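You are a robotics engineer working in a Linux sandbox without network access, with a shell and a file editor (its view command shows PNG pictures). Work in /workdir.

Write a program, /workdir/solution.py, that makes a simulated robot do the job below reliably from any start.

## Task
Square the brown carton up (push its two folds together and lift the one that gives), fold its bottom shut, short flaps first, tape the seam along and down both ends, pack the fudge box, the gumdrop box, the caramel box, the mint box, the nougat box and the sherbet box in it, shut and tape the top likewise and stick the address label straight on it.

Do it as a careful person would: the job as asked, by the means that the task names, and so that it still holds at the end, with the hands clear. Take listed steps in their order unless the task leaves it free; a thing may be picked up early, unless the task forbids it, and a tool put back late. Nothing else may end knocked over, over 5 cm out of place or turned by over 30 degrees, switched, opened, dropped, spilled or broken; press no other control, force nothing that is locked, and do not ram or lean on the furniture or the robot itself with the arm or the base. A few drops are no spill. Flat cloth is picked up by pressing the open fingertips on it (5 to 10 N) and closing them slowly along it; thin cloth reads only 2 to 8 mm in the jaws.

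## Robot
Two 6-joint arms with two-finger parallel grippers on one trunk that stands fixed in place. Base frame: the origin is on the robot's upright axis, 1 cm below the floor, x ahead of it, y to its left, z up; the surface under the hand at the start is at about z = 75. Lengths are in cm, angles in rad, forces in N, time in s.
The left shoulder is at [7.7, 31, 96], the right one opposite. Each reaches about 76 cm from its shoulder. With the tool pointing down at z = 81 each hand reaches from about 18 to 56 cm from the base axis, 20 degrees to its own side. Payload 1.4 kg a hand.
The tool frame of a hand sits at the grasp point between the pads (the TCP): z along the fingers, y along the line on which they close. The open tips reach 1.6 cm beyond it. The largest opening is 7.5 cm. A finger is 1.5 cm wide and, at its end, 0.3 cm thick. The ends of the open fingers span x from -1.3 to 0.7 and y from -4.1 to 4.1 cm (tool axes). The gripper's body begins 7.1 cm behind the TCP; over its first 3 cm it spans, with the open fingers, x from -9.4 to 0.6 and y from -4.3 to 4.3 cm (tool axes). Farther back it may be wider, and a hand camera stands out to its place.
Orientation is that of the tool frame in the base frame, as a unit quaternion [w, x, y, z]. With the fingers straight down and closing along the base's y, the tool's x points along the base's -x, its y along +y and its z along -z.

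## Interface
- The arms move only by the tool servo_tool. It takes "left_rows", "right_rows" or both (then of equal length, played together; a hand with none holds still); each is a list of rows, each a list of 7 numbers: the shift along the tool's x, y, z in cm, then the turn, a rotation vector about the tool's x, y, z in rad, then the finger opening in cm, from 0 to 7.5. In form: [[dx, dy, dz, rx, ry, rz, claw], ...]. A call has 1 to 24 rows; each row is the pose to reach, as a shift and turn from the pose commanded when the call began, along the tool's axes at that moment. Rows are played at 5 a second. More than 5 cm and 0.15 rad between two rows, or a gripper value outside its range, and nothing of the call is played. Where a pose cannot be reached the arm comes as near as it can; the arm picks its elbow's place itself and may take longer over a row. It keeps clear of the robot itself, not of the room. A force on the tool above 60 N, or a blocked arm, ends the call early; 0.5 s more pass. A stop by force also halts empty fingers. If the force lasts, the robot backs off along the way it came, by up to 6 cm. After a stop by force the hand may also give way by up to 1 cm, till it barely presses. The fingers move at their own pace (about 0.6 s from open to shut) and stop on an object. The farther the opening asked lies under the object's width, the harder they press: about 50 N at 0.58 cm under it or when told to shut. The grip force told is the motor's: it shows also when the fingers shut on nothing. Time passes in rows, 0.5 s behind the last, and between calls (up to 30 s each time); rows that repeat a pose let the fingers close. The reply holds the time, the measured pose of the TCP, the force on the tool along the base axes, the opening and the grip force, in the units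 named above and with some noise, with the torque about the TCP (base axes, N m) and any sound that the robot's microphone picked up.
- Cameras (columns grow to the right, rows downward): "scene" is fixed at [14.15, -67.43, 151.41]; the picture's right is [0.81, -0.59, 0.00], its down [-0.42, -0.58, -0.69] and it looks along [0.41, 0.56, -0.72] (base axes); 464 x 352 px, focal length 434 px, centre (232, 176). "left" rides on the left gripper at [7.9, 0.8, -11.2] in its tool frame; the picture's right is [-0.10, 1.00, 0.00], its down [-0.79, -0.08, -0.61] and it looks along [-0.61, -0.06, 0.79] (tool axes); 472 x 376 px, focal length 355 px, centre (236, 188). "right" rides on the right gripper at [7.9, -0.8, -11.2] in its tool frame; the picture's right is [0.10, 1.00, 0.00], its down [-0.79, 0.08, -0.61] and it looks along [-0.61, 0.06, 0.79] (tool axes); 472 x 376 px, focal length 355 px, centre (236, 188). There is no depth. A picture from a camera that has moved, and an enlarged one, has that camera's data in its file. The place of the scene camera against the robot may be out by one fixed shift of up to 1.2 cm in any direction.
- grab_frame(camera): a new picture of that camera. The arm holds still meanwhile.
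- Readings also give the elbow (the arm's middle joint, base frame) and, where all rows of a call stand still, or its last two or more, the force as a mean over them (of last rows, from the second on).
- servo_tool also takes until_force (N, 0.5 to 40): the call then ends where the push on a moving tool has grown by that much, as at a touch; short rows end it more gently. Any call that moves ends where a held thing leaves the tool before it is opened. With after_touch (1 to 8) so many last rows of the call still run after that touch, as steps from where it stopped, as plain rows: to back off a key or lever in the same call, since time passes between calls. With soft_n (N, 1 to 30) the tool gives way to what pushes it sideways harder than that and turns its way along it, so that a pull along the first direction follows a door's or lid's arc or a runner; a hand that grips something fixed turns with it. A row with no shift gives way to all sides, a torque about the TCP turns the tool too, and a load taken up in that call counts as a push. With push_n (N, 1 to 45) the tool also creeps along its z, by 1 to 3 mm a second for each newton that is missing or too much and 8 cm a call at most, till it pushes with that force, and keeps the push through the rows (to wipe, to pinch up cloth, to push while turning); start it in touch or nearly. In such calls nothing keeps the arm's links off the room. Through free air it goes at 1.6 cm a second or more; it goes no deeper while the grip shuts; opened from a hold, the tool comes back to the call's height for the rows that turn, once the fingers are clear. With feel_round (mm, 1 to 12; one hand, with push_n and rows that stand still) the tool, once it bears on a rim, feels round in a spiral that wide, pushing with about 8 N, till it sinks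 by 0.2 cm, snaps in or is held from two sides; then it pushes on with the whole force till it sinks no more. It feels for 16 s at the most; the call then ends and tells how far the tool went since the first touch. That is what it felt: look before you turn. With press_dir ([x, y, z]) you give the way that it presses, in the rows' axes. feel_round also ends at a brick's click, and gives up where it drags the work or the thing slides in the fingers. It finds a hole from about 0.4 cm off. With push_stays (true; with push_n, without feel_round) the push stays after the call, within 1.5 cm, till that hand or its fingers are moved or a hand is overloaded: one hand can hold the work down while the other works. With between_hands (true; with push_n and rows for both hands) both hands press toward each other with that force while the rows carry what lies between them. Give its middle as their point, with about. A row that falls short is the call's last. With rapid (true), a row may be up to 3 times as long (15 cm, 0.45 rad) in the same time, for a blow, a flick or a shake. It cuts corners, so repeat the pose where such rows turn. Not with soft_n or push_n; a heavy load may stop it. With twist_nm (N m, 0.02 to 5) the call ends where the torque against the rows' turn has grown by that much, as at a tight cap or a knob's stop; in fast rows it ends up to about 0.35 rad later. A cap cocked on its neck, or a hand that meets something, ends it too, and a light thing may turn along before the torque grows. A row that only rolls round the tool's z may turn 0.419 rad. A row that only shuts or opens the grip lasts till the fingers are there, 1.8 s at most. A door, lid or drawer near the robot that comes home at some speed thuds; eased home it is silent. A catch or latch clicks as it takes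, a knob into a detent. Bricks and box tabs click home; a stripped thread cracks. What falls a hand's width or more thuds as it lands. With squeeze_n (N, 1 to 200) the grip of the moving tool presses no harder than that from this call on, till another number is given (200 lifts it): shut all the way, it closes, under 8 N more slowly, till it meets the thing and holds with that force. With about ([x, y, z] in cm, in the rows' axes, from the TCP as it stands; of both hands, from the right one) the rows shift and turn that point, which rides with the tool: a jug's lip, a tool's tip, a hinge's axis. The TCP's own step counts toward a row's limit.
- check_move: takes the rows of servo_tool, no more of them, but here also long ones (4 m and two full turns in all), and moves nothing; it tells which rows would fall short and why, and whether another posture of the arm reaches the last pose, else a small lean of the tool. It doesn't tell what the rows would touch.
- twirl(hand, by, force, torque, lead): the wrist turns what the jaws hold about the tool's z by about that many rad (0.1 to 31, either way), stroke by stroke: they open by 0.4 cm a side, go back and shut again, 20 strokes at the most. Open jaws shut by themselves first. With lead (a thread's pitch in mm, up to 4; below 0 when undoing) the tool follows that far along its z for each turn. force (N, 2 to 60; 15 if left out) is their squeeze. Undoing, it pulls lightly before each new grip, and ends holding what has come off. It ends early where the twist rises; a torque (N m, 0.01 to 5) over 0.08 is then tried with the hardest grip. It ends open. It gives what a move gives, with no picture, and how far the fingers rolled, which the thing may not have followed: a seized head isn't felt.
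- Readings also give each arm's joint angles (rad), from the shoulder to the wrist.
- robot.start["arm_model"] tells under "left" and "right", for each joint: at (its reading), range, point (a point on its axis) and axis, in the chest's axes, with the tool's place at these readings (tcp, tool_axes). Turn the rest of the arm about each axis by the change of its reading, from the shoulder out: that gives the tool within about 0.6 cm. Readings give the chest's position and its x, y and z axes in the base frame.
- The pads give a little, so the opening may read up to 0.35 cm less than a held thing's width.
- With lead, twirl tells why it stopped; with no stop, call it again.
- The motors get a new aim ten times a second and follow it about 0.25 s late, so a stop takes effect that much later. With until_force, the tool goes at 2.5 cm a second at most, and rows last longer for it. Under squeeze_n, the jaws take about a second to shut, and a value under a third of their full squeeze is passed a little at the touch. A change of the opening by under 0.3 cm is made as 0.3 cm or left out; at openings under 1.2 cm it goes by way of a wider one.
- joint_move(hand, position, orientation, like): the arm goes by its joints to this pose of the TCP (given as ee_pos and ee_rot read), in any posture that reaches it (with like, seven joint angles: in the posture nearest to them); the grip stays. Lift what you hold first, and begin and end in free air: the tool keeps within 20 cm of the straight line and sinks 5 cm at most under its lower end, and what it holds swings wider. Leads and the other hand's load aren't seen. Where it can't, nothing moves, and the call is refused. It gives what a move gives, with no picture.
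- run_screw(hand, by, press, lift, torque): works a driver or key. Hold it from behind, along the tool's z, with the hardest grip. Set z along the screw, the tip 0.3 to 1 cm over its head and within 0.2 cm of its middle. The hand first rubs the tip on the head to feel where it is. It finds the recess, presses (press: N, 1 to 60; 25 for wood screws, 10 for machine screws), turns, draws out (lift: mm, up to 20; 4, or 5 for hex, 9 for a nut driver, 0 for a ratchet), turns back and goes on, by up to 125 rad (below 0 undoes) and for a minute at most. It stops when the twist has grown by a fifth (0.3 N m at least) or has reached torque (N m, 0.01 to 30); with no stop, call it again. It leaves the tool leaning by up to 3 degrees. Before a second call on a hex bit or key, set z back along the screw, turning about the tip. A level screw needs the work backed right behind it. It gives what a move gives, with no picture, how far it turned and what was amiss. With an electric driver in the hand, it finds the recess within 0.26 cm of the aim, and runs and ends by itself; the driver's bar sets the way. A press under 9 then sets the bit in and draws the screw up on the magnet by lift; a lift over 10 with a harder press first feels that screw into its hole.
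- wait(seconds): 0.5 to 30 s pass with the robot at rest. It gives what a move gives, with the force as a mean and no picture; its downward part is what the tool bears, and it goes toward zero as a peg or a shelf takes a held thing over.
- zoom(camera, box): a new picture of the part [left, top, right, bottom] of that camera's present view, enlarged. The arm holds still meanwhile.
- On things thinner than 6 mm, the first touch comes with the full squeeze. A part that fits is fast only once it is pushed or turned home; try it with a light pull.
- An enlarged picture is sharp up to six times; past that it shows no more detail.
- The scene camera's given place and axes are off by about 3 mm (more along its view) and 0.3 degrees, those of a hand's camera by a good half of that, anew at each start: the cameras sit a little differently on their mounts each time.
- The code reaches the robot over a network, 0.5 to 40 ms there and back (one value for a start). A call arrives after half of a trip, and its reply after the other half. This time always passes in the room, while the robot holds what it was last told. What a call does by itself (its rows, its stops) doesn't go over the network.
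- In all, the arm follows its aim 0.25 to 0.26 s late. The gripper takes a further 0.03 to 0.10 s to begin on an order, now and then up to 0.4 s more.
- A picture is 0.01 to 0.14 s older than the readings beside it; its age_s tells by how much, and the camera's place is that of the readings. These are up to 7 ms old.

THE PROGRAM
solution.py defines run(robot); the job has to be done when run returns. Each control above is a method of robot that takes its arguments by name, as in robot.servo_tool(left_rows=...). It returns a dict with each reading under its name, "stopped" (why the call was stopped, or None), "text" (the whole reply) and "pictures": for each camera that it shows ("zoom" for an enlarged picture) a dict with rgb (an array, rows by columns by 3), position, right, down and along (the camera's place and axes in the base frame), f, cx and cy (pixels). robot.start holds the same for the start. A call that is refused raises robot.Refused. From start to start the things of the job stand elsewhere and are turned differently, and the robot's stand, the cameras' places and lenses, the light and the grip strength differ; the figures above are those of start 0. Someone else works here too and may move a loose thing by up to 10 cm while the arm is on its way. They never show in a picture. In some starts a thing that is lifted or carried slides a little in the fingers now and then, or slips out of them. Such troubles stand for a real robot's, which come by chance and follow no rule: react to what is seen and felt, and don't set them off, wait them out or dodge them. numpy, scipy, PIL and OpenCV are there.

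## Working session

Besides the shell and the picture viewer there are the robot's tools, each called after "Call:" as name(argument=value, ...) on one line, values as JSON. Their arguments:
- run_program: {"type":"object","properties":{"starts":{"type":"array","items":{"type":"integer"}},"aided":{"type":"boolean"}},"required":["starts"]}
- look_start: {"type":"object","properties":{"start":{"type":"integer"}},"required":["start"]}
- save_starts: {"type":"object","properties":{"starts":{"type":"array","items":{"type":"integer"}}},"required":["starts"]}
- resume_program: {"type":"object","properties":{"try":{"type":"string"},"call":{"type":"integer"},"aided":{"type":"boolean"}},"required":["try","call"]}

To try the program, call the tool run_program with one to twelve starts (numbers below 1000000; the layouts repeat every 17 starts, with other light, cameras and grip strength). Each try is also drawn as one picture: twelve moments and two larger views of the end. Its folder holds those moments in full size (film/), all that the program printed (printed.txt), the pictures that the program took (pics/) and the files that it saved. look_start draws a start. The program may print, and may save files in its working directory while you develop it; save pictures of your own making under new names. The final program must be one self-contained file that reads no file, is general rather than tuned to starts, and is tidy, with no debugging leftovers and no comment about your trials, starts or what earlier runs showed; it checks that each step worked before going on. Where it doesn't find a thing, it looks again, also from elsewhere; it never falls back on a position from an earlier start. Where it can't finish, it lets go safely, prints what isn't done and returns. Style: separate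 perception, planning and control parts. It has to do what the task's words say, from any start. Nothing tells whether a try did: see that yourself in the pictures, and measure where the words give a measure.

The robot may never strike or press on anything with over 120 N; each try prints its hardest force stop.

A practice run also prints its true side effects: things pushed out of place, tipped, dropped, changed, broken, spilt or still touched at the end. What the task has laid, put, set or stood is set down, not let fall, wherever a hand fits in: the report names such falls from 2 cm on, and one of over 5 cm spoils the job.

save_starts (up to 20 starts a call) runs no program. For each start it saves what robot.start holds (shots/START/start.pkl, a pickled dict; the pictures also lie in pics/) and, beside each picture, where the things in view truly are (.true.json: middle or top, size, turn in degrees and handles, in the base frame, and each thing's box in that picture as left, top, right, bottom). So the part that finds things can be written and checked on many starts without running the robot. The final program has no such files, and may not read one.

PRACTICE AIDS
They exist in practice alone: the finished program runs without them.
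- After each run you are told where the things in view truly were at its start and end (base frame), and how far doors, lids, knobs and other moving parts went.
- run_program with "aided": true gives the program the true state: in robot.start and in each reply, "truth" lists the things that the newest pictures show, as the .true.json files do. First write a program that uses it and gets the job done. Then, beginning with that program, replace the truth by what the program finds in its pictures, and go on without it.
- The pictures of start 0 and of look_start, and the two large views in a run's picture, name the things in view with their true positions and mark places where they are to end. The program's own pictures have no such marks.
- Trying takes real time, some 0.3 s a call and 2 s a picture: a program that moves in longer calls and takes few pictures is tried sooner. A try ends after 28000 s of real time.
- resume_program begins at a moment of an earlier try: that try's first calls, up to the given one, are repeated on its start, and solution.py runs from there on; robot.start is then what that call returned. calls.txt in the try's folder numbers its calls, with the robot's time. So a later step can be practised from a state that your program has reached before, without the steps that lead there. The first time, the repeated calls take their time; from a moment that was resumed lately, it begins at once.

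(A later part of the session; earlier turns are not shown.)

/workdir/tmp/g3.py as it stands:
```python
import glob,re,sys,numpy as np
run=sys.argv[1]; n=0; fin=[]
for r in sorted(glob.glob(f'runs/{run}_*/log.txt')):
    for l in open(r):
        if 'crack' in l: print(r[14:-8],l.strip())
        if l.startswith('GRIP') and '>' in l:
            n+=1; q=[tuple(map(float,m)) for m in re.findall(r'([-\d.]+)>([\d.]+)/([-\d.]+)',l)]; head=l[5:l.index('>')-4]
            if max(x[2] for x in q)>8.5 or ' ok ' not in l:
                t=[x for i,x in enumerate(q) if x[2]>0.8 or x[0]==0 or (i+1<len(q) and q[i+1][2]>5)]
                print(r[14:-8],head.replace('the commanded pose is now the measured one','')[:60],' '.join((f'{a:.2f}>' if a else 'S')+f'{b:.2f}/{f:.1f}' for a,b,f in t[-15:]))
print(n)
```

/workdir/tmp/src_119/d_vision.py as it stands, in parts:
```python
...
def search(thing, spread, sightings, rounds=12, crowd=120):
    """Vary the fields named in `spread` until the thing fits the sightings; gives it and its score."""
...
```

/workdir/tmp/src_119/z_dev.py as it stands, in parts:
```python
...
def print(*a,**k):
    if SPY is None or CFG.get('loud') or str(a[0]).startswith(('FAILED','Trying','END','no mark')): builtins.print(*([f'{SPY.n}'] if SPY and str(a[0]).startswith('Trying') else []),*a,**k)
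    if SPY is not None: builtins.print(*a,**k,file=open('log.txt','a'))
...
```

```bash
cd /workdir && sed -i "s/if l.startswith('GRIP'):/if l.startswith('GRIP') and '>' in l:/" tmp/g3.py && python tmp/g3.py 120 | tail -n +12 | sed 's/ held thing left the tool; )/LEFT/' | cut -c1-300; grep -h GRIP runs/120_start8/log.txt | head -5 | cut -c1-520
```

```text
12 450 mint 0 4.53 ok  4.71>4.66/1.8 4.78>4.74/0.0 4.54>4.59/7.4 4.46>4.40/2.8 4.42>4.40/4.2 4.38>4.40/4.7 4.54>4.51/0.1 4.30>4.37/8.4 4.30>4.37/8.6 S4.37/4.4 S4.37/4.4 S4.37/4.2 S4.37/4.0 S4.33/4.5
120 110 fudge -17 5.30 LEFT  5.64>5.62/3.9 5.60>5.58/4.1 5.79>5.77/0.1 5.56>5.58/5.1 5.56>5.58/5.1
120 178 caramel 10 5.05 LEFT  5.64>5.58/0.0 5.38>5.38/5.3 5.38>5.38/5.8
120 344 mint -17 4.59 LEFT  4.87>4.76/1.1 4.92>4.88/0.1 4.67>4.64/5.7 4.67>4.64/5.0 S4.64/5.1 S4.64/5.1 S3.55/0.1 S0.00/2.5 S0.00/2.0 S0.00/1.9
120 388 fudge -10 5.29 LEFT  5.46>5.42/2.5 5.42>5.38/3.7 5.38>5.34/4.5 5.33>5.34/4.9 5.48>5.46/1.9 5.25>5.26/7.2 5.25>5.26/7.5
120 433 gumdrop 10 5.16 LEFT  5.42>5.34/1.8 5.33>5.30/4.2 5.29>5.30/4.6 5.46>5.50/0.1 5.29>5.26/5.9 5.35>5.30/0.0 5.09>5.11/6.7 5.09>5.11/6.2
120 501 mint 0 4.56 LEFT  4.51>4.49/3.5 4.47>4.45/4.7 4.60>4.64/0.1 4.43>4.45/5.5 4.43>4.45/5.9
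171 161 gumdrop 0 5.21 LEFT  5.31>5.30/4.5 5.51>5.49/0.0 5.29>5.27/5.7 5.29>5.21/1.1 5.29>5.21/1.2 5.21>5.18/3.5 5.35>5.39/0.1 5.18>5.15/5.2 5.18>5.15/4.8 S5.15/4.6 S2.67/0.2 S1.46/0.0
171 309 gumdrop 0 5.23 LEFT  5.36>5.30/0.1 5.09>5.15/8.1 5.09>5.12/6.9 S5.12/6.9 S5.12/7.0 S2.08/0.1 S0.00/0.0 S0.00/0.1 S0.00/0.1
171 397 mint -10 4.66 LEFT  4.92>4.80/1.2 4.81>4.74/2.3 4.75>4.71/3.9 4.70>4.68/3.4 4.80>4.77/0.0 4.56>4.50/51.8
188 235 mint -10 4.57 LEFT  4.79>4.76/3.4 4.97>4.96/0.0 4.75>4.74/5.1 4.75>4.72/3.9 4.75>4.71/2.9 4.79>4.74/1.3 4.86>4.84/0.1 4.63>4.65/6.9 4.63>4.65/6.6
188 432 fudge 10 5.29 LEFT  5.50>5.46/3.0 5.46>5.42/3.3 5.42>5.39/3.8 5.38>5.35/3.7 5.34>5.32/3.8 5.47>5.43/1.1 5.22>5.24/5.9 5.22>5.24/6.2
188 478 gumdrop 0 5.19 ok  5.33>5.27/2.3 5.25>5.22/3.6 5.22>5.20/3.6 5.20>5.19/4.8 5.17>5.17/5.0 5.32>5.27/0.7 5.06>5.12/8.8 5.06>5.12/8.2 S5.12/5.3 S5.12/4.8 S5.12/5.4 S5.12/4.8 S5.12/5.1
188 512 caramel 10 5.14 LEFT  5.42>5.37/2.6 5.37>5.33/4.0 5.49>5.45/0.2 5.25>5.26/6.8 5.25>5.26/6.5
194 118 fudge 0 5.33 LEFT  5.54>5.46/2.6 5.46>5.42/3.2 5.41>5.39/4.2 5.38>5.36/4.7 5.38>5.39/4.4
194 217 caramel 17 5.21 LEFT  5.31>5.27/1.5 5.25>5.21/3.9 5.21>5.21/4.1 5.18>5.18/5.0 5.18>5.18/5.5
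194 465 mint 0 4.68 LEFT  4.92>4.84/1.5 4.84>4.80/3.5 4.97>4.93/0.1 4.72>4.74/7.2 4.72>4.74/6.4 4.72>4.74/7.0 4.97>4.93/0.0 4.72>4.74/5.9 4.72>4.74/5.9
194 537 sherbet 0 5.07 LEFT  4.97>4.93/3.5 5.10>5.08/0.0 4.88>4.90/6.4 4.88>4.90/6.4
195 120 fudge 10 5.56 ok  6.39>6.35/0.1 6.14>6.21/8.2 5.88>5.83/3.0 5.98>5.94/0.1 5.74>5.80/8.3 5.66>5.60/3.0 5.59>5.60/4.3 5.75>5.71/0.1 5.50>5.57/8.8 5.50>5.57/8.8 S5.60/5.8 S5.60/5.8 S5.60/5.5 S5.60/5.7 S5.60/5.6
195 186 gumdrop 17 5.39 ok  5.88>5.86/4.7 5.85>5.86/4.9 6.01>5.97/0.0 5.76>5.83/8.7 5.56>5.51/2.1 5.50>5.48/4.2 5.47>5.48/4.7 5.62>5.60/0.0 5.39>5.45/9.2 5.39>5.45/9.3 S5.42/3.9 S5.39/1.6 S5.39/2.1 S5.42/2.7 S5.39/1.9
195 237 caramel -10 5.36 the fingers do not meet the caramel box 
195 336 nougat 0 4.78 LEFT  5.79>5.74/2.0 5.68>5.63/1.9 5.62>5.57/2.2 5.56>5.54/3.5 5.68>5.65/0.0 5.45>5.51/7.8 5.25>5.22/2.9 5.21>5.19/4.1 5.18>5.19/4.4 5.31>5.28/0.0 5.08>5.16/7.8 5.08>5.13/6.3 S5.13/7.0 S3.83/0.1 S2.93/0.1
195 453 gumdrop 0 3.03 ok  3.04>3.02/4.3 3.20>3.22/0.1 3.02>3.02/5.1 3.02>3.02/3.9 3.02>3.02/4.8 3.02>3.02/5.0 3.02>3.02/4.9 3.16>3.13/0.1 2.92>3.02/9.8 2.92>3.02/9.8 S3.02/5.4 S3.02/4.9 S3.02/5.1 S3.02/5.9 S3.02/4.9
3 103 fudge -10 4.99 LEFT  5.30>5.28/3.8 5.28>5.25/4.2 5.25>5.25/4.8 5.43>5.45/0.1 5.25>5.22/5.1 5.25>5.22/4.7
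3 173 caramel 10 4.77 ok  5.37>5.31/2.4 5.30>5.28/3.8 5.43>5.39/0.1 5.18>5.25/8.6 5.18>5.25/8.8 S5.25/6.5 S5.25/6.6 S5.25/6.4 S5.25/6.2 S5.25/6.2
3 234 nougat 17 4.24 LEFT  5.28>5.22/1.3 5.21>5.13/1.6 5.04>5.02/4.2 5.04>5.02/4.4
3 273 sherbet 0 4.65 LEFT  4.99>4.96/3.8 4.96>4.90/1.4 4.88>4.84/3.6 4.84>4.81/3.8 4.81>4.76/3.3 4.91>4.87/0.1 4.67>4.67/5.9 4.67>4.67/5.0
3 [301] heard: crack
3 306 fudge 10 5.02 LEFT  5.56>5.48/1.5 5.39>5.37/4.1 5.37>5.39/2.4
8 165 gumdrop 17 5.39 LEFT  6.38>6.38/5.0 6.57>6.58/0.1 6.38>6.36/5.2 6.38>6.29/0.9 6.28>6.22/2.0 6.21>6.19/3.9 6.33>6.29/0.0 6.08>6.12/6.9 5.89>5.83/2.1 5.84>5.83/3.4 5.95>5.90/0.2 5.70>5.74/6.4 S5.74/6.4 S4.61/0.0 S3.50/0.1
8 301 nougat 0 4.74 LEFT  5.99>5.93/1.7 5.81>5.78/2.9 5.78>5.74/3.7 5.75>5.69/3.2 5.67>5.66/3.6 5.66>5.57/0.9 5.71>5.69/0.0 5.49>5.52/6.3 5.49>5.40/1.4 5.49>5.40/1.3 5.38>5.33/1.6 5.31>5.28/2.9 5.43>5.40/0.5 5.20>5.21/5.9 5.20>5.21/6.1
8 544 nougat 0 4.70 LEFT  5.37>5.28/1.5 5.29>5.23/2.4 5.39>5.35/0.6 5.14>5.18/6.5 5.14>5.09/0.9 5.17>5.09/0.9 5.03>5.02/3.9 5.00>4.99/4.2 5.00>4.99/4.4
109
GRIP 107 fudge 0 5.54 ok 5.77>5.71/0.0 5.50>5.50/4.5 5.70>5.71/0.0 5.50>5.50/4.9 5.68>5.71/0.1 5.50>5.50/4.4 5.65>5.69/0.1 5.49>5.50/5.2 5.49>5.50/4.2 0.00>5.50/4.3 0.00>5.50/5.0 0.00>5.50/5.1 0.00>5.50/4.4 0.00>5.47/4.1
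GRIP 165 gumdrop 17 5.39  held thing left the tool; the commanded pose is now the measured one) 6.90>6.89/0.1 6.68>6.65/3.0 6.83>6.84/0.2 6.63>6.60/3.4 6.78>6.79/0.0 6.58>6.53/1.6 6.68>6.72/0.3 6.51>6.50/3.3 6.62>6.60/0.8 6.39>6.41/5.9 6.39>6.41/5.8 6.39>6.38/4.5 6.62>6.60/0.1 6.39>6.38/4.5 6.59>6.58/0.1 6.38>6.38/5.0 6.57>6.58/0.1 6.38>6.36/5.2 6.38>6.29/0.9 6.38>6.26/0.1 6.57>6.58/0.0 6.38>6.26/0.0 6.46>6.48/0.1 6.28>6.22/2.0 6.37>6.41/0.0 6.21>6.19/3.9 6.33>6.29/0.0 6.08>6.12/6.9 6.08>6.00/0.1 6.08>6.00/0.1 6.33
GRIP 200 caramel 0 5.34 ok 5.57>5.52/0.1 5.31>5.35/6.4 5.31>5.35/5.6 0.00>5.35/6.2 0.00>5.35/5.6 0.00>5.35/6.5 0.00>5.35/5.7 0.00>5.35/6.1
GRIP 250 mint 10 4.95 ok 5.52>5.57/0.0 5.37>5.28/1.7 5.42>5.40/0.0 5.20>5.23/6.2 5.20>5.16/4.3 5.20>5.11/0.3 5.42>5.40/0.1 5.20>5.11/0.6 5.31>5.30/0.0 5.09>5.02/0.9 5.20>5.16/0.0 4.96>4.97/4.4 5.15>5.16/0.0 4.96>4.94/3.7 5.10>5.16/0.0 4.96>4.92/3.8 5.06>5.04/0.0 4.83>4.90/7.3 4.83>4.90/7.2 0.00>4.87/4.3 0.00>4.87/4.6 0.00>4.87/5.0 0.00>4.87/4.5 0.00>4.87/3.6
GRIP 301 nougat 0 4.74  held thing left the tool; the commanded pose is now the measured one) 6.46>6.50/0.0 6.29>6.24/1.1 6.35>6.31/0.1 6.10>6.07/2.3 6.25>6.26/0.0 6.05>6.00/1.3 6.14>6.19/0.0 5.99>5.93/1.7 6.05>6.02/0.0 5.81>5.78/2.9 5.97>5.98/0.0 5.78>5.74/3.7 5.93>5.95/0.1 5.75>5.69/3.2 5.87>5.88/0.1 5.67>5.66/3.6 5.82>5.86/0.0 5.66>5.57/0.9 5.71>5.69/0.0 5.49>5.52/6.3 5.49>5.40/1.4 5.49>5.40/1.3 5.71>5.69/0.1 5.49>5.40/0.0 5.60>5.59/0.0 5.38>5.33/1.6 5.50>5.52/0.0 5.31>5.28/2.9 5.43>5.40/0.5 5.20>5.21/5.9 5.20>5
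```

```bash
cd /workdir && grep -h "GRIP 306" runs/120_start3/log.txt | tail -c 330; grep -B1 -A3 "crack" runs/120_start3/log.txt | cut -c1-150 | head -6; grep -h "GRIP 397" runs/120_start171/log.txt | tail -c 200; echo; cat > tmp/g4.py <<'E'
import glob,re,numpy as np,collections
c=collections.Counter()
for r in sorted(glob.glob('runs/11[3-9]_*/log.txt')):
    L=open(r).read().split('\n')
    for i,l in enumerate(L):
        if 'gripped' in l: c['grips']+=1
        if 'left the tool' in l and 'lower:4' in L[i-1] and 'g7.' in L[i-1]: c['tap']+=1; c[re.findall(r'g[\d.]+/(\d+)',' '.join(L[i+1:i+4]))[0]]+=1
print(c)
# run 120: taps by (force, depth of previous) with/without stop
A=[]
for r in sorted(glob.glob('runs/120_*/log.txt')):
    for l in open(r):
        if l.startswith('GRIP') and '>' in l:
            q=[tuple(map(float,m)) for m in re.findall(r'([-\d.]+)>([\d.]+)/([-\d.]+)',l)]
            T=[i for i in range(1,len(q)) if abs(q[i][0]-(q[i-1][1]-.205))<.011 and q[i][0]!=q[i-1][0]]
            for k,i in enumerate(T):
                stop='left the tool' in l and i==T[-1] and not any(x[0]==0 for x in q)
                A.append((q[i][2],q[T[k-1]][2] if k else 0,q[i][1]-q[i][0],stop))
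A=np.array(A)
for lo,hi in ((0,2),(2,3.3),(3.3,4),(4,4.5),(4.5,5),(5,5.5),(5.5,6),(6,7),(7,8),(8,60)):
    m=(A[:,0]>=lo)&(A[:,0]<hi); print('F',lo,hi,m.sum(),int(A[m,3].sum()),'| prev',((A[:,1]>=lo)&(A[:,1]<hi)).sum(),int(A[(A[:,1]>=lo)&(A[:,1]<hi),3].sum()))
for d in np.arange(-.06,.11,.01):
    m=np.abs(A[:,2]-d)<.0051; print('%.2f'%d,m.sum(),int(A[m,3].sum()),end=' | ')
E
python tmp/g4.py
```

```text
GRIP 306 fudge 10 5.02  held thing left the tool; the commanded pose is now the measured one) 5.73>5.77/0.1 5.56>5.48/1.5 5.63>5.60/0.1 5.39>5.37/4.1 5.58>5.57/0.1 5.37>5.39/2.4 5.37>5.42/0.0
   287 . lower:4 | l tip -25.7 -6.8 1.0 lag -0.1 0.2 0.0 F -1 -0 2 g7.5/0
   [301] heard: crack
   [301] stopped in row 1 (left hand): the held thing left the tool; the commanded pose is now the measured one
   302 . let_go:6 | l tip -25.8 -6.8 1.0 lag -0.0 0.0 0.0 F -0 0 0 g5.4/0
   304 . draw_back:4 | l tip -25.6 -8.9 6.4 lag -0.1 0.1 0.2 F 1 3 -1 g7.5/0
 the commanded pose is now the measured one) 5.09>5.12/0.2 4.92>4.80/1.2 4.98>5.02/0.1 4.81>4.74/2.3 4.90>4.96/0.0 4.75>4.71/3.9 4.86>4.90/0.1 4.70>4.68/3.4 4.80>4.77/0.0 4.56>4.50/51.8 4.56>4.53/0.1

Counter({'grips': 781, 'tap': 7, '4': 4, '5': 2, '3': 1})
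F 0 2 155 0 | prev 263 4
F 2 3.3 84 1 | prev 83 4
F 3.3 4 67 0 | prev 67 6
F 4 4.5 56 3 | prev 53 6
F 4.5 5 51 2 | prev 49 3
F 5 5.5 44 4 | prev 22 0
F 5.5 6 25 7 | prev 6 0
F 6 7 35 5 | prev 9 0
F 7 8 26 1 | prev 8 1
F 8 60 20 1 | prev 3 0
-0.06 39 1 | -0.05 47 0 | -0.04 39 0 | -0.03 56 1 | -0.02 62 2 | -0.01 56 3 | 0.00 34 3 | 0.01 24 5 | 0.02 22 8 | 0.03 15 1 | 0.04 11 0 | 0.05 10 0 | 0.06 13 0 | 0.07 9 0 | 0.08 1 0 | 0.09 1 0 | 0.10 1 0 | 
```

```bash
cd /workdir && cat > tmp/g5.py <<'E'
import glob,re,numpy as np
Z=[]
for r in sorted(glob.glob('runs/11[3-9]_*/log.txt')):
    L=open(r).read().split('\n')
    for i,l in enumerate(L):
        if re.search(r'pack_box:1[5-7] ',l) and i+1<len(L) and re.search(r'pack_box:(18|19|2\d) ',L[i+1]):
            z=float(re.search(r'lag \S+ \S+ (\S+)',l)[1]); Z.append(z)
            inn=[k for k in L[i:i+8] if ' in: ' in k]
            last=re.findall(r'\w\[[^\]]*\]\S+',inn[0])[-1] if inn and '[' in inn[0] else ''
            if z<-0.3 or (last and abs(float(last.split('/')[1]))>12): print(r[5:17],l.strip()[:90],last)
print(len(Z),np.percentile(Z,[0,1,5,50,95]))
for r in sorted(glob.glob('runs/11[3-9]_*/log.txt')):
    for l in open(r):
        m=re.match(r'\s+\d+ (fudge|gumdrop|caramel|mint|nougat|sherbet) \(.*?\) \[(.*?)\]',l)
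        if m and float(m[2].split()[2])>4: print(r[5:17],l.strip()[:120])
E
python tmp/g5.py; ./show Box from_above distance_to
```

```text
113_start120 1075 . pack_box:15 | l tip 7.4 -3.5 3.1 lag -0.1 0.2 -1.1 F -6 -0 4 g5.0/6 c[ 7.9 -3.5 -2.9]-5/0
113_start140 881 . pack_box:15 | l tip 11.7 -3.4 5.0 lag -2.1 0.2 -3.1 F -3 -0 6 g5.2/3 c[ 6.8 -2.4 -2.8]4/0
115_start140 1110 . pack_box:15 | l tip 9.5 -3.3 2.8 lag -0.3 0.1 -0.6 F -4 0 2 g5.2/4 c[ 7.8 -3.6 -2.8]-6/0
115_start153 1038 . pack_box:15 | l tip 8.1 -2.9 6.0 lag 0.7 0.1 1.0 F -4 0 -0 g3.0/3 s[ 7.5 -2.7  1.2]89/90
116_start161 921 . pack_box:15 | l tip 11.0 -3.3 5.0 lag -2.4 -0.0 -3.1 F -2 0 7 g5.4/4 c[ 7.  -2.8 -2.8]4/0
116_start164 864 . pack_box:15 | l tip 9.4 -3.3 2.6 lag 0.2 0.2 -0.5 F -6 1 5 g4.8/4 c[ 8.3 -3.3 -3. ]-4/0
116_start167 715 . pack_box:15 | l tip 8.8 -3.1 3.5 lag -0.1 -0.0 -1.4 F -9 -1 10 g4.7/6 c[ 8.3 -2.7 -3. ]-4/0
116_start168 682 . pack_box:15 | l tip -1.2 -3.2 5.7 lag 0.1 0.1 -1.6 F -1 1 8 g5.2/5 c[ 1.  -6.9 -2.1]-88/90
116_start168 718 . pack_box:15 | l tip 9.5 -3.0 3.0 lag -0.3 0.2 -1.1 F -5 -0 4 g4.6/5 m[ 7.9 -3.  -3.3]-3/0
116_start169 756 . pack_box:15 | l tip 8.9 -2.8 6.1 lag 0.3 0.0 -0.8 F -8 1 5 g4.5/3 m[ 8.2 -2.6 -3.4]-1/0
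117_start170 782 . pack_box:16 | l tip 8.8 3.3 2.9 lag -0.0 0.0 -0.8 F -3 1 4 g5.1/4 f[ 6.4  3.6 -2.8]-0/0
117_start172 743 . pack_box:16 | l tip 9.3 -3.3 2.5 lag -0.1 0.3 -0.4 F -1 -0 2 g5.0/3 c[ 7.9 -3.7 -2.9]-3/0
117_start176 888 . pack_box:16 | l tip 1.1 1.6 2.1 lag 0.2 -0.0 0.4 F -3 -0 1 g2.0/4 m[-0.1  2.  -2.8]-0/90
118_start142 891 . pack_box:17 | l tip 9.5 -3.1 2.5 lag -0.2 0.2 -0.6 F -2 -0 2 g4.6/5 c[ 7.9 -3.2 -3. ]1/0
118_start173 854 . pack_box:17 | l tip 8.9 3.2 5.8 lag -0.3 -0.2 -0.5 F -1 0 2 g4.2/3 n[7.9 3.4 0.2]0/0
118_start187 654 . pack_box:17 | l tip 8.9 3.3 2.8 lag -0.3 0.1 -0.8 F -1 1 5 g5.2/4 f[ 6.2  3.6 -2.8]-0/0
119_start195 931 . pack_box:17 | l tip 9.1 1.9 7.0 lag 1.1 0.2 1.1 F -1 1 1 g3.6/6 f[ 9.   3.  -0.2]-90/90
119_start195 969 . pack_box:17 | l tip 1.1 -3.3 2.8 lag 0.1 0.1 -1.0 F -1 -1 8 g5.4/4 g[ 0.6 -3.4 -3. ]-1/0
119_start195 1039 . pack_box:17 | l tip 9.1 -3.3 3.9 lag -0.1 0.2 -1.9 F -5 -1 9 g5.5/6 c[ 7.7 -3.2 -1.1]2/28
119_start195 1075 . pack_box:17 | l tip 1.8 3.1 2.8 lag 0.4 -0.1 -0.6 F -2 1 4 g4.8/4 m[ 0.3  3.2 -3.5]1/3
119_start195 1149 . pack_box:17 | l tip 8.9 -3.3 6.5 lag -1.3 -0.0 -1.6 F 0 -1 5 g5.2/4 s[ 7.9 -3.4  2.3]1/24
365 [-3.1 -1.6 -0.3  0.2  0.8]
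113_start120 362 sherbet (59.7,23.6,24) [8.5 3.5 5.6] (array([ 0.7, -0.1, -2. ]), -3, [5.0, 7.5, 3.1])
113_start120 367 sherbet (59.2,23.7,14) [8.5 3.5 5.6] (array([ 0.2, -0. , -2. ]), -13, [5.0, 7.5, 3.1])
113_start133 190 nougat (65.2,16.0,88) [7.4 2.6 4.1] (array([ 0. ,  0.3, -0. ]), 27, [4.1, 7.5, 2.6])
113_start146 246 nougat (70.5,-17.0,-21) [7.5 2.6 4.2] (array([0.1, 0.5, 0.7]), -9, [4.6, 8.4, 2.9])
115_start133 237 nougat (65.3,15.9,-93) [7.3 2.6 4.1] (array([ 0. ,  0.4, -0.1]), 2, [4.1, 7.5, 2.6])
115_start133 242 nougat (65.3,15.9,-93) [7.3 2.6 4.1] (array([ 0. ,  0.4, -0.1]), 2, [4.1, 7.5, 2.6])
115_start133 304 nougat (66.4,15.7,-81) [7.4 2.6 4.1] (array([-0. ,  0.2, -0.1]), -1, [4.1, 7.5, 2.6])
115_start133 369 nougat (67.0,15.9,-76) [7.4 2.6 4.1] (array([-0. ,  0.2, -0. ]), 13, [4.1, 7.5, 2.6])
115_start153 428 sherbet (62.6,27.9,-40) [7.2 3.  4.8] (array([ 0.3,  0.1, -0. ]), 2, [4.9, 7.3, 3.0])
115_start153 975 sherbet (63.1,27.7,-42) [7.5 3.1 5. ] (array([ 0.9, -0. ,  0.1]), 0, [4.9, 7.3, 3.0])
116_start164 111 fudge (28.4,32.4,12) [7.  3.  4.5] (array([ 0.1, -1.1,  0.7]), 13, [5.0, 7.6, 3.2])
116_start164 686 fudge (28.4,33.2,-1) [7.2 3.1 4.7] (array([ 0.1, -0.2,  0.7]), 0, [5.0, 7.6, 3.2])
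117_start176 293 mint (51.2,18.7,-90) [6.3 2.  4.1] (array([ 0.3,  0.3, -0.1]), 0, [4.2, 6.5, 2.0])
117_start176 298 mint (51.2,18.6,-90) [6.4 2.  4.1] (array([ 0.3,  0.2, -0. ]), 0, [4.2, 6.5, 2.0])
118_start179 237 sherbet (58.0,22.0,59) [6.2 2.6 4.1] (array([  3.5, -10.9,   0.4]), -42, [5.0, 7.6, 3.1])
118_start182 259 mint (68.3,8.8,50) [6.5 2.  4.2] (array([-2. ,  0.5,  1. ]), 14, [4.5, 7.0, 2.2])
119_start194 874 gumdrop (49.6,29.8,169) [8.5 3.  5.4] (array([ 11. , -64.7,  75.2]), 81, [5.2, 8.1, 2.9])
119_start195 174 fudge (25.5,5.5,134) [5.6 3.7 8.7] (array([-0. ,  0.1, -0.1]), 90, [5.6, 8.6, 3.7])
119_start195 865 fudge (46.9,35.1,-173) [5.7 3.7 8.7] (array([-0. ,  0.3, -0. ]), -89, [5.6, 8.6, 3.7])
# c_things.py
class Box(Thing):
    """A box of sweets, with x along its longer side on the table."""
    shape: tuple = (7.5, 5., 3.)

    size = property(lambda self: np.multiply.outer(self.scale, self.shape))
    middle = property(lambda self: self.frame @ shift(z=self.size[..., 2] / 2))
    top = property(lambda self: self.table + self.size[2])
    footing = property(lambda self: (np.zeros(3), self.size[0] / 2))     # middle and radius of where it rubs on the table

    def blocks(self):
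        return [Block(self.middle, self.size / 2)]

    def push_spots(self):
        """In the middle and near the ends of each side, so low that the box does not topple."""
        side, end = grid(np.arange(4), [-1, 0, 1])
        return rot_z(90 * side) @ shift(-self.size[side % 2] / 2 - 0.5, end * (self.size[1 - side % 2] / 2 - 1.1), 1.2)

    def width_in(self, tool):
        """The opening at which both pads meet the box, which is wider if they are askew."""
        square = abs(tool[:3, 1] @ self.middle[:3, 1])
        return (self.size[1] + 1.5 * np.sqrt(max(0, 1 - square ** 2))) / square

    def faces(self):
        return self.blocks()[0].faces()
# g_plans.py
def from_above(tools, height):
    """Paths that come straight down to the tool poses."""
    return np.stack([shift(z=height) @ tools, tools], -3)
# c_things.py
def distance_to(things, points):
    return np.min([np.full(points.shape[:-1], 99.)]
                  + [block.distance(points) for thing in things for block in thing.blocks()], 0)
```

```bash
cd /workdir && grep -n "np.abs(depth) \* 3" -B12 -A4 src/*.py | cut -d: -f2- | cut -c1-190; grep -n "hold_down(" src/j_job.py | cut -c1-200; ./show Thing box_load
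```

```text
src/d_vision.py-219-    spots = spots[beyond_outline(apply(inverse(view.frame), thing.faces()), view.rays(spots)) < 0]
src/d_vision.py-220-    likeness = view.sample(sighting.likeness, spots) * view.shows(spots)
src/d_vision.py-221-    return (likeness > 0).sum() / max(1, (likeness != 0).sum()), (likeness != 0).sum() / max(1, len(spots))
src/d_vision.py-222-
src/d_vision.py-223-

src/d_vision.py-225-    """Beside the outline, how many pixels contradict it (unlike the thing inside, or like it outside), and how many tell."""
:3, ::3]
src/d_vision.py-227-    seen = apply(inverse(view.frame), thing.faces())
src/d_vision.py-228-    inside = beyond_outline(seen, view.rays(view.lattice(3)).reshape(-1, 3)).reshape(likeness.shape) < 0
src/d_vision.py-229-    inside = cv2.morphologyEx(inside.astype(np.uint8), cv2.MORPH_CLOSE, np.ones((5, 5)))
src/d_vision.py-230-    depth = np.subtract(*(cv2.distanceTransform(mask, cv2.DIST_L2, 3) for mask in (inside, 1 - inside)))
231:    likeness = likeness * (np.abs(np.abs(depth) * 3 * np.percentile(norm(seen), 20) / view.focal - 1.4) < 0.7)
src/d_vision.py-232-    return (likeness * np.sign(depth) < -0.5).sum(), (np.abs(likeness) > 0.5).sum()
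src/d_vision.py-233-
src/d_vision.py-234-
63:    def hold_down(self, hand, tool, force, gap, height):
750:        self.hold_down('left', hold, 15, 0, 7)
848:        self.hold_down('left', hold, 16, OPEN, 7)
878:        self.hold_down('left', plan_late_hold(hands.arm['left'], carton, room), 18, 0, 4)
989:        self.hold_down('left', fingertip_at(label.point(LABEL_PIN, 0, label.height), pin), 8, 0, 4)
1003:            self.hold_down(hand, hold, 11, 0, 4)
# c_things.py
class Thing:
    """Something on the table. While it is being looked for, its fields may be arrays of guesses."""
    x: float
    y: float
    table: float
    yaw: float
    scale: float = 1.

    frame = property(lambda self: shift(self.x, self.y, self.table) @ rot_z(self.yaw))
    place = property(lambda self: vec(self.x, self.y, self.table))

    def point(self, along, across, up):
        return self.place + (self.frame[..., :3, :3] @ vec(along, across, up)[..., None])[..., 0]

    def way(self, along, across, up):
        return self.point(along, across, up) - self.place

    def moved_to(self, frame):
        return replace(self, x=frame[0, 3], y=frame[1, 3], yaw=bearing(frame[:3, 0]))

    def set_at(self, frame):
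        """The same, and at the frame's height."""
        return replace(self.moved_to(frame), table=frame[2, 3])

    def is_near(self, other, distance, angle):
        return norm(self.place - other.place) < distance and abs(wrap(self.yaw - other.yaw)) < angle

    def ground(self):
        """Points just over the table under the corners and sides of its blocks."""
        points = np.vstack([apply(block.frame, block.half * vec(*grid([-1, 0, 1], [-1, 0, 1]), 0)) for block in self.blocks()])
        return vec(points[:, 0], points[:, 1], self.table + 1.5)

    def pushed(self, spot, far):
        """The thing after a push along x of a frame that is given in its own. Unless that aims at its footing, it turns."""
        middle, radius = self.footing
        ahead, beside, _ = apply(inverse(spot), middle) + 1e-4
        lever = beside + radius ** 2 / beside
        pivot = spot @ shift(ahead, lever)
        return self.moved_to(self.frame @ pivot @ rot_z(np.degrees(far / lever)) @ inverse(pivot))

    def patch(self, along, across, step=3.):
        """Points just over the table that cover a rectangle, given by its limits in this thing's frame."""
        spans = [np.linspace(*limits, int(np.ptp(limits) / step) + 2) for limits in (along, across)]
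        return apply(self.frame, vec(*grid(*spans), 1.5))
# g_plans.py
def box_load(box, in_tool):
    """Balls that cover a box whose frame has this pose in the tool's."""
    radius = box.size[2] / 2
    return np.c_[apply(in_tool, rectangle(*np.abs(box.size[:2] - 2 * radius)) + radius * UP), np.full(4, radius + 0.3)]
```

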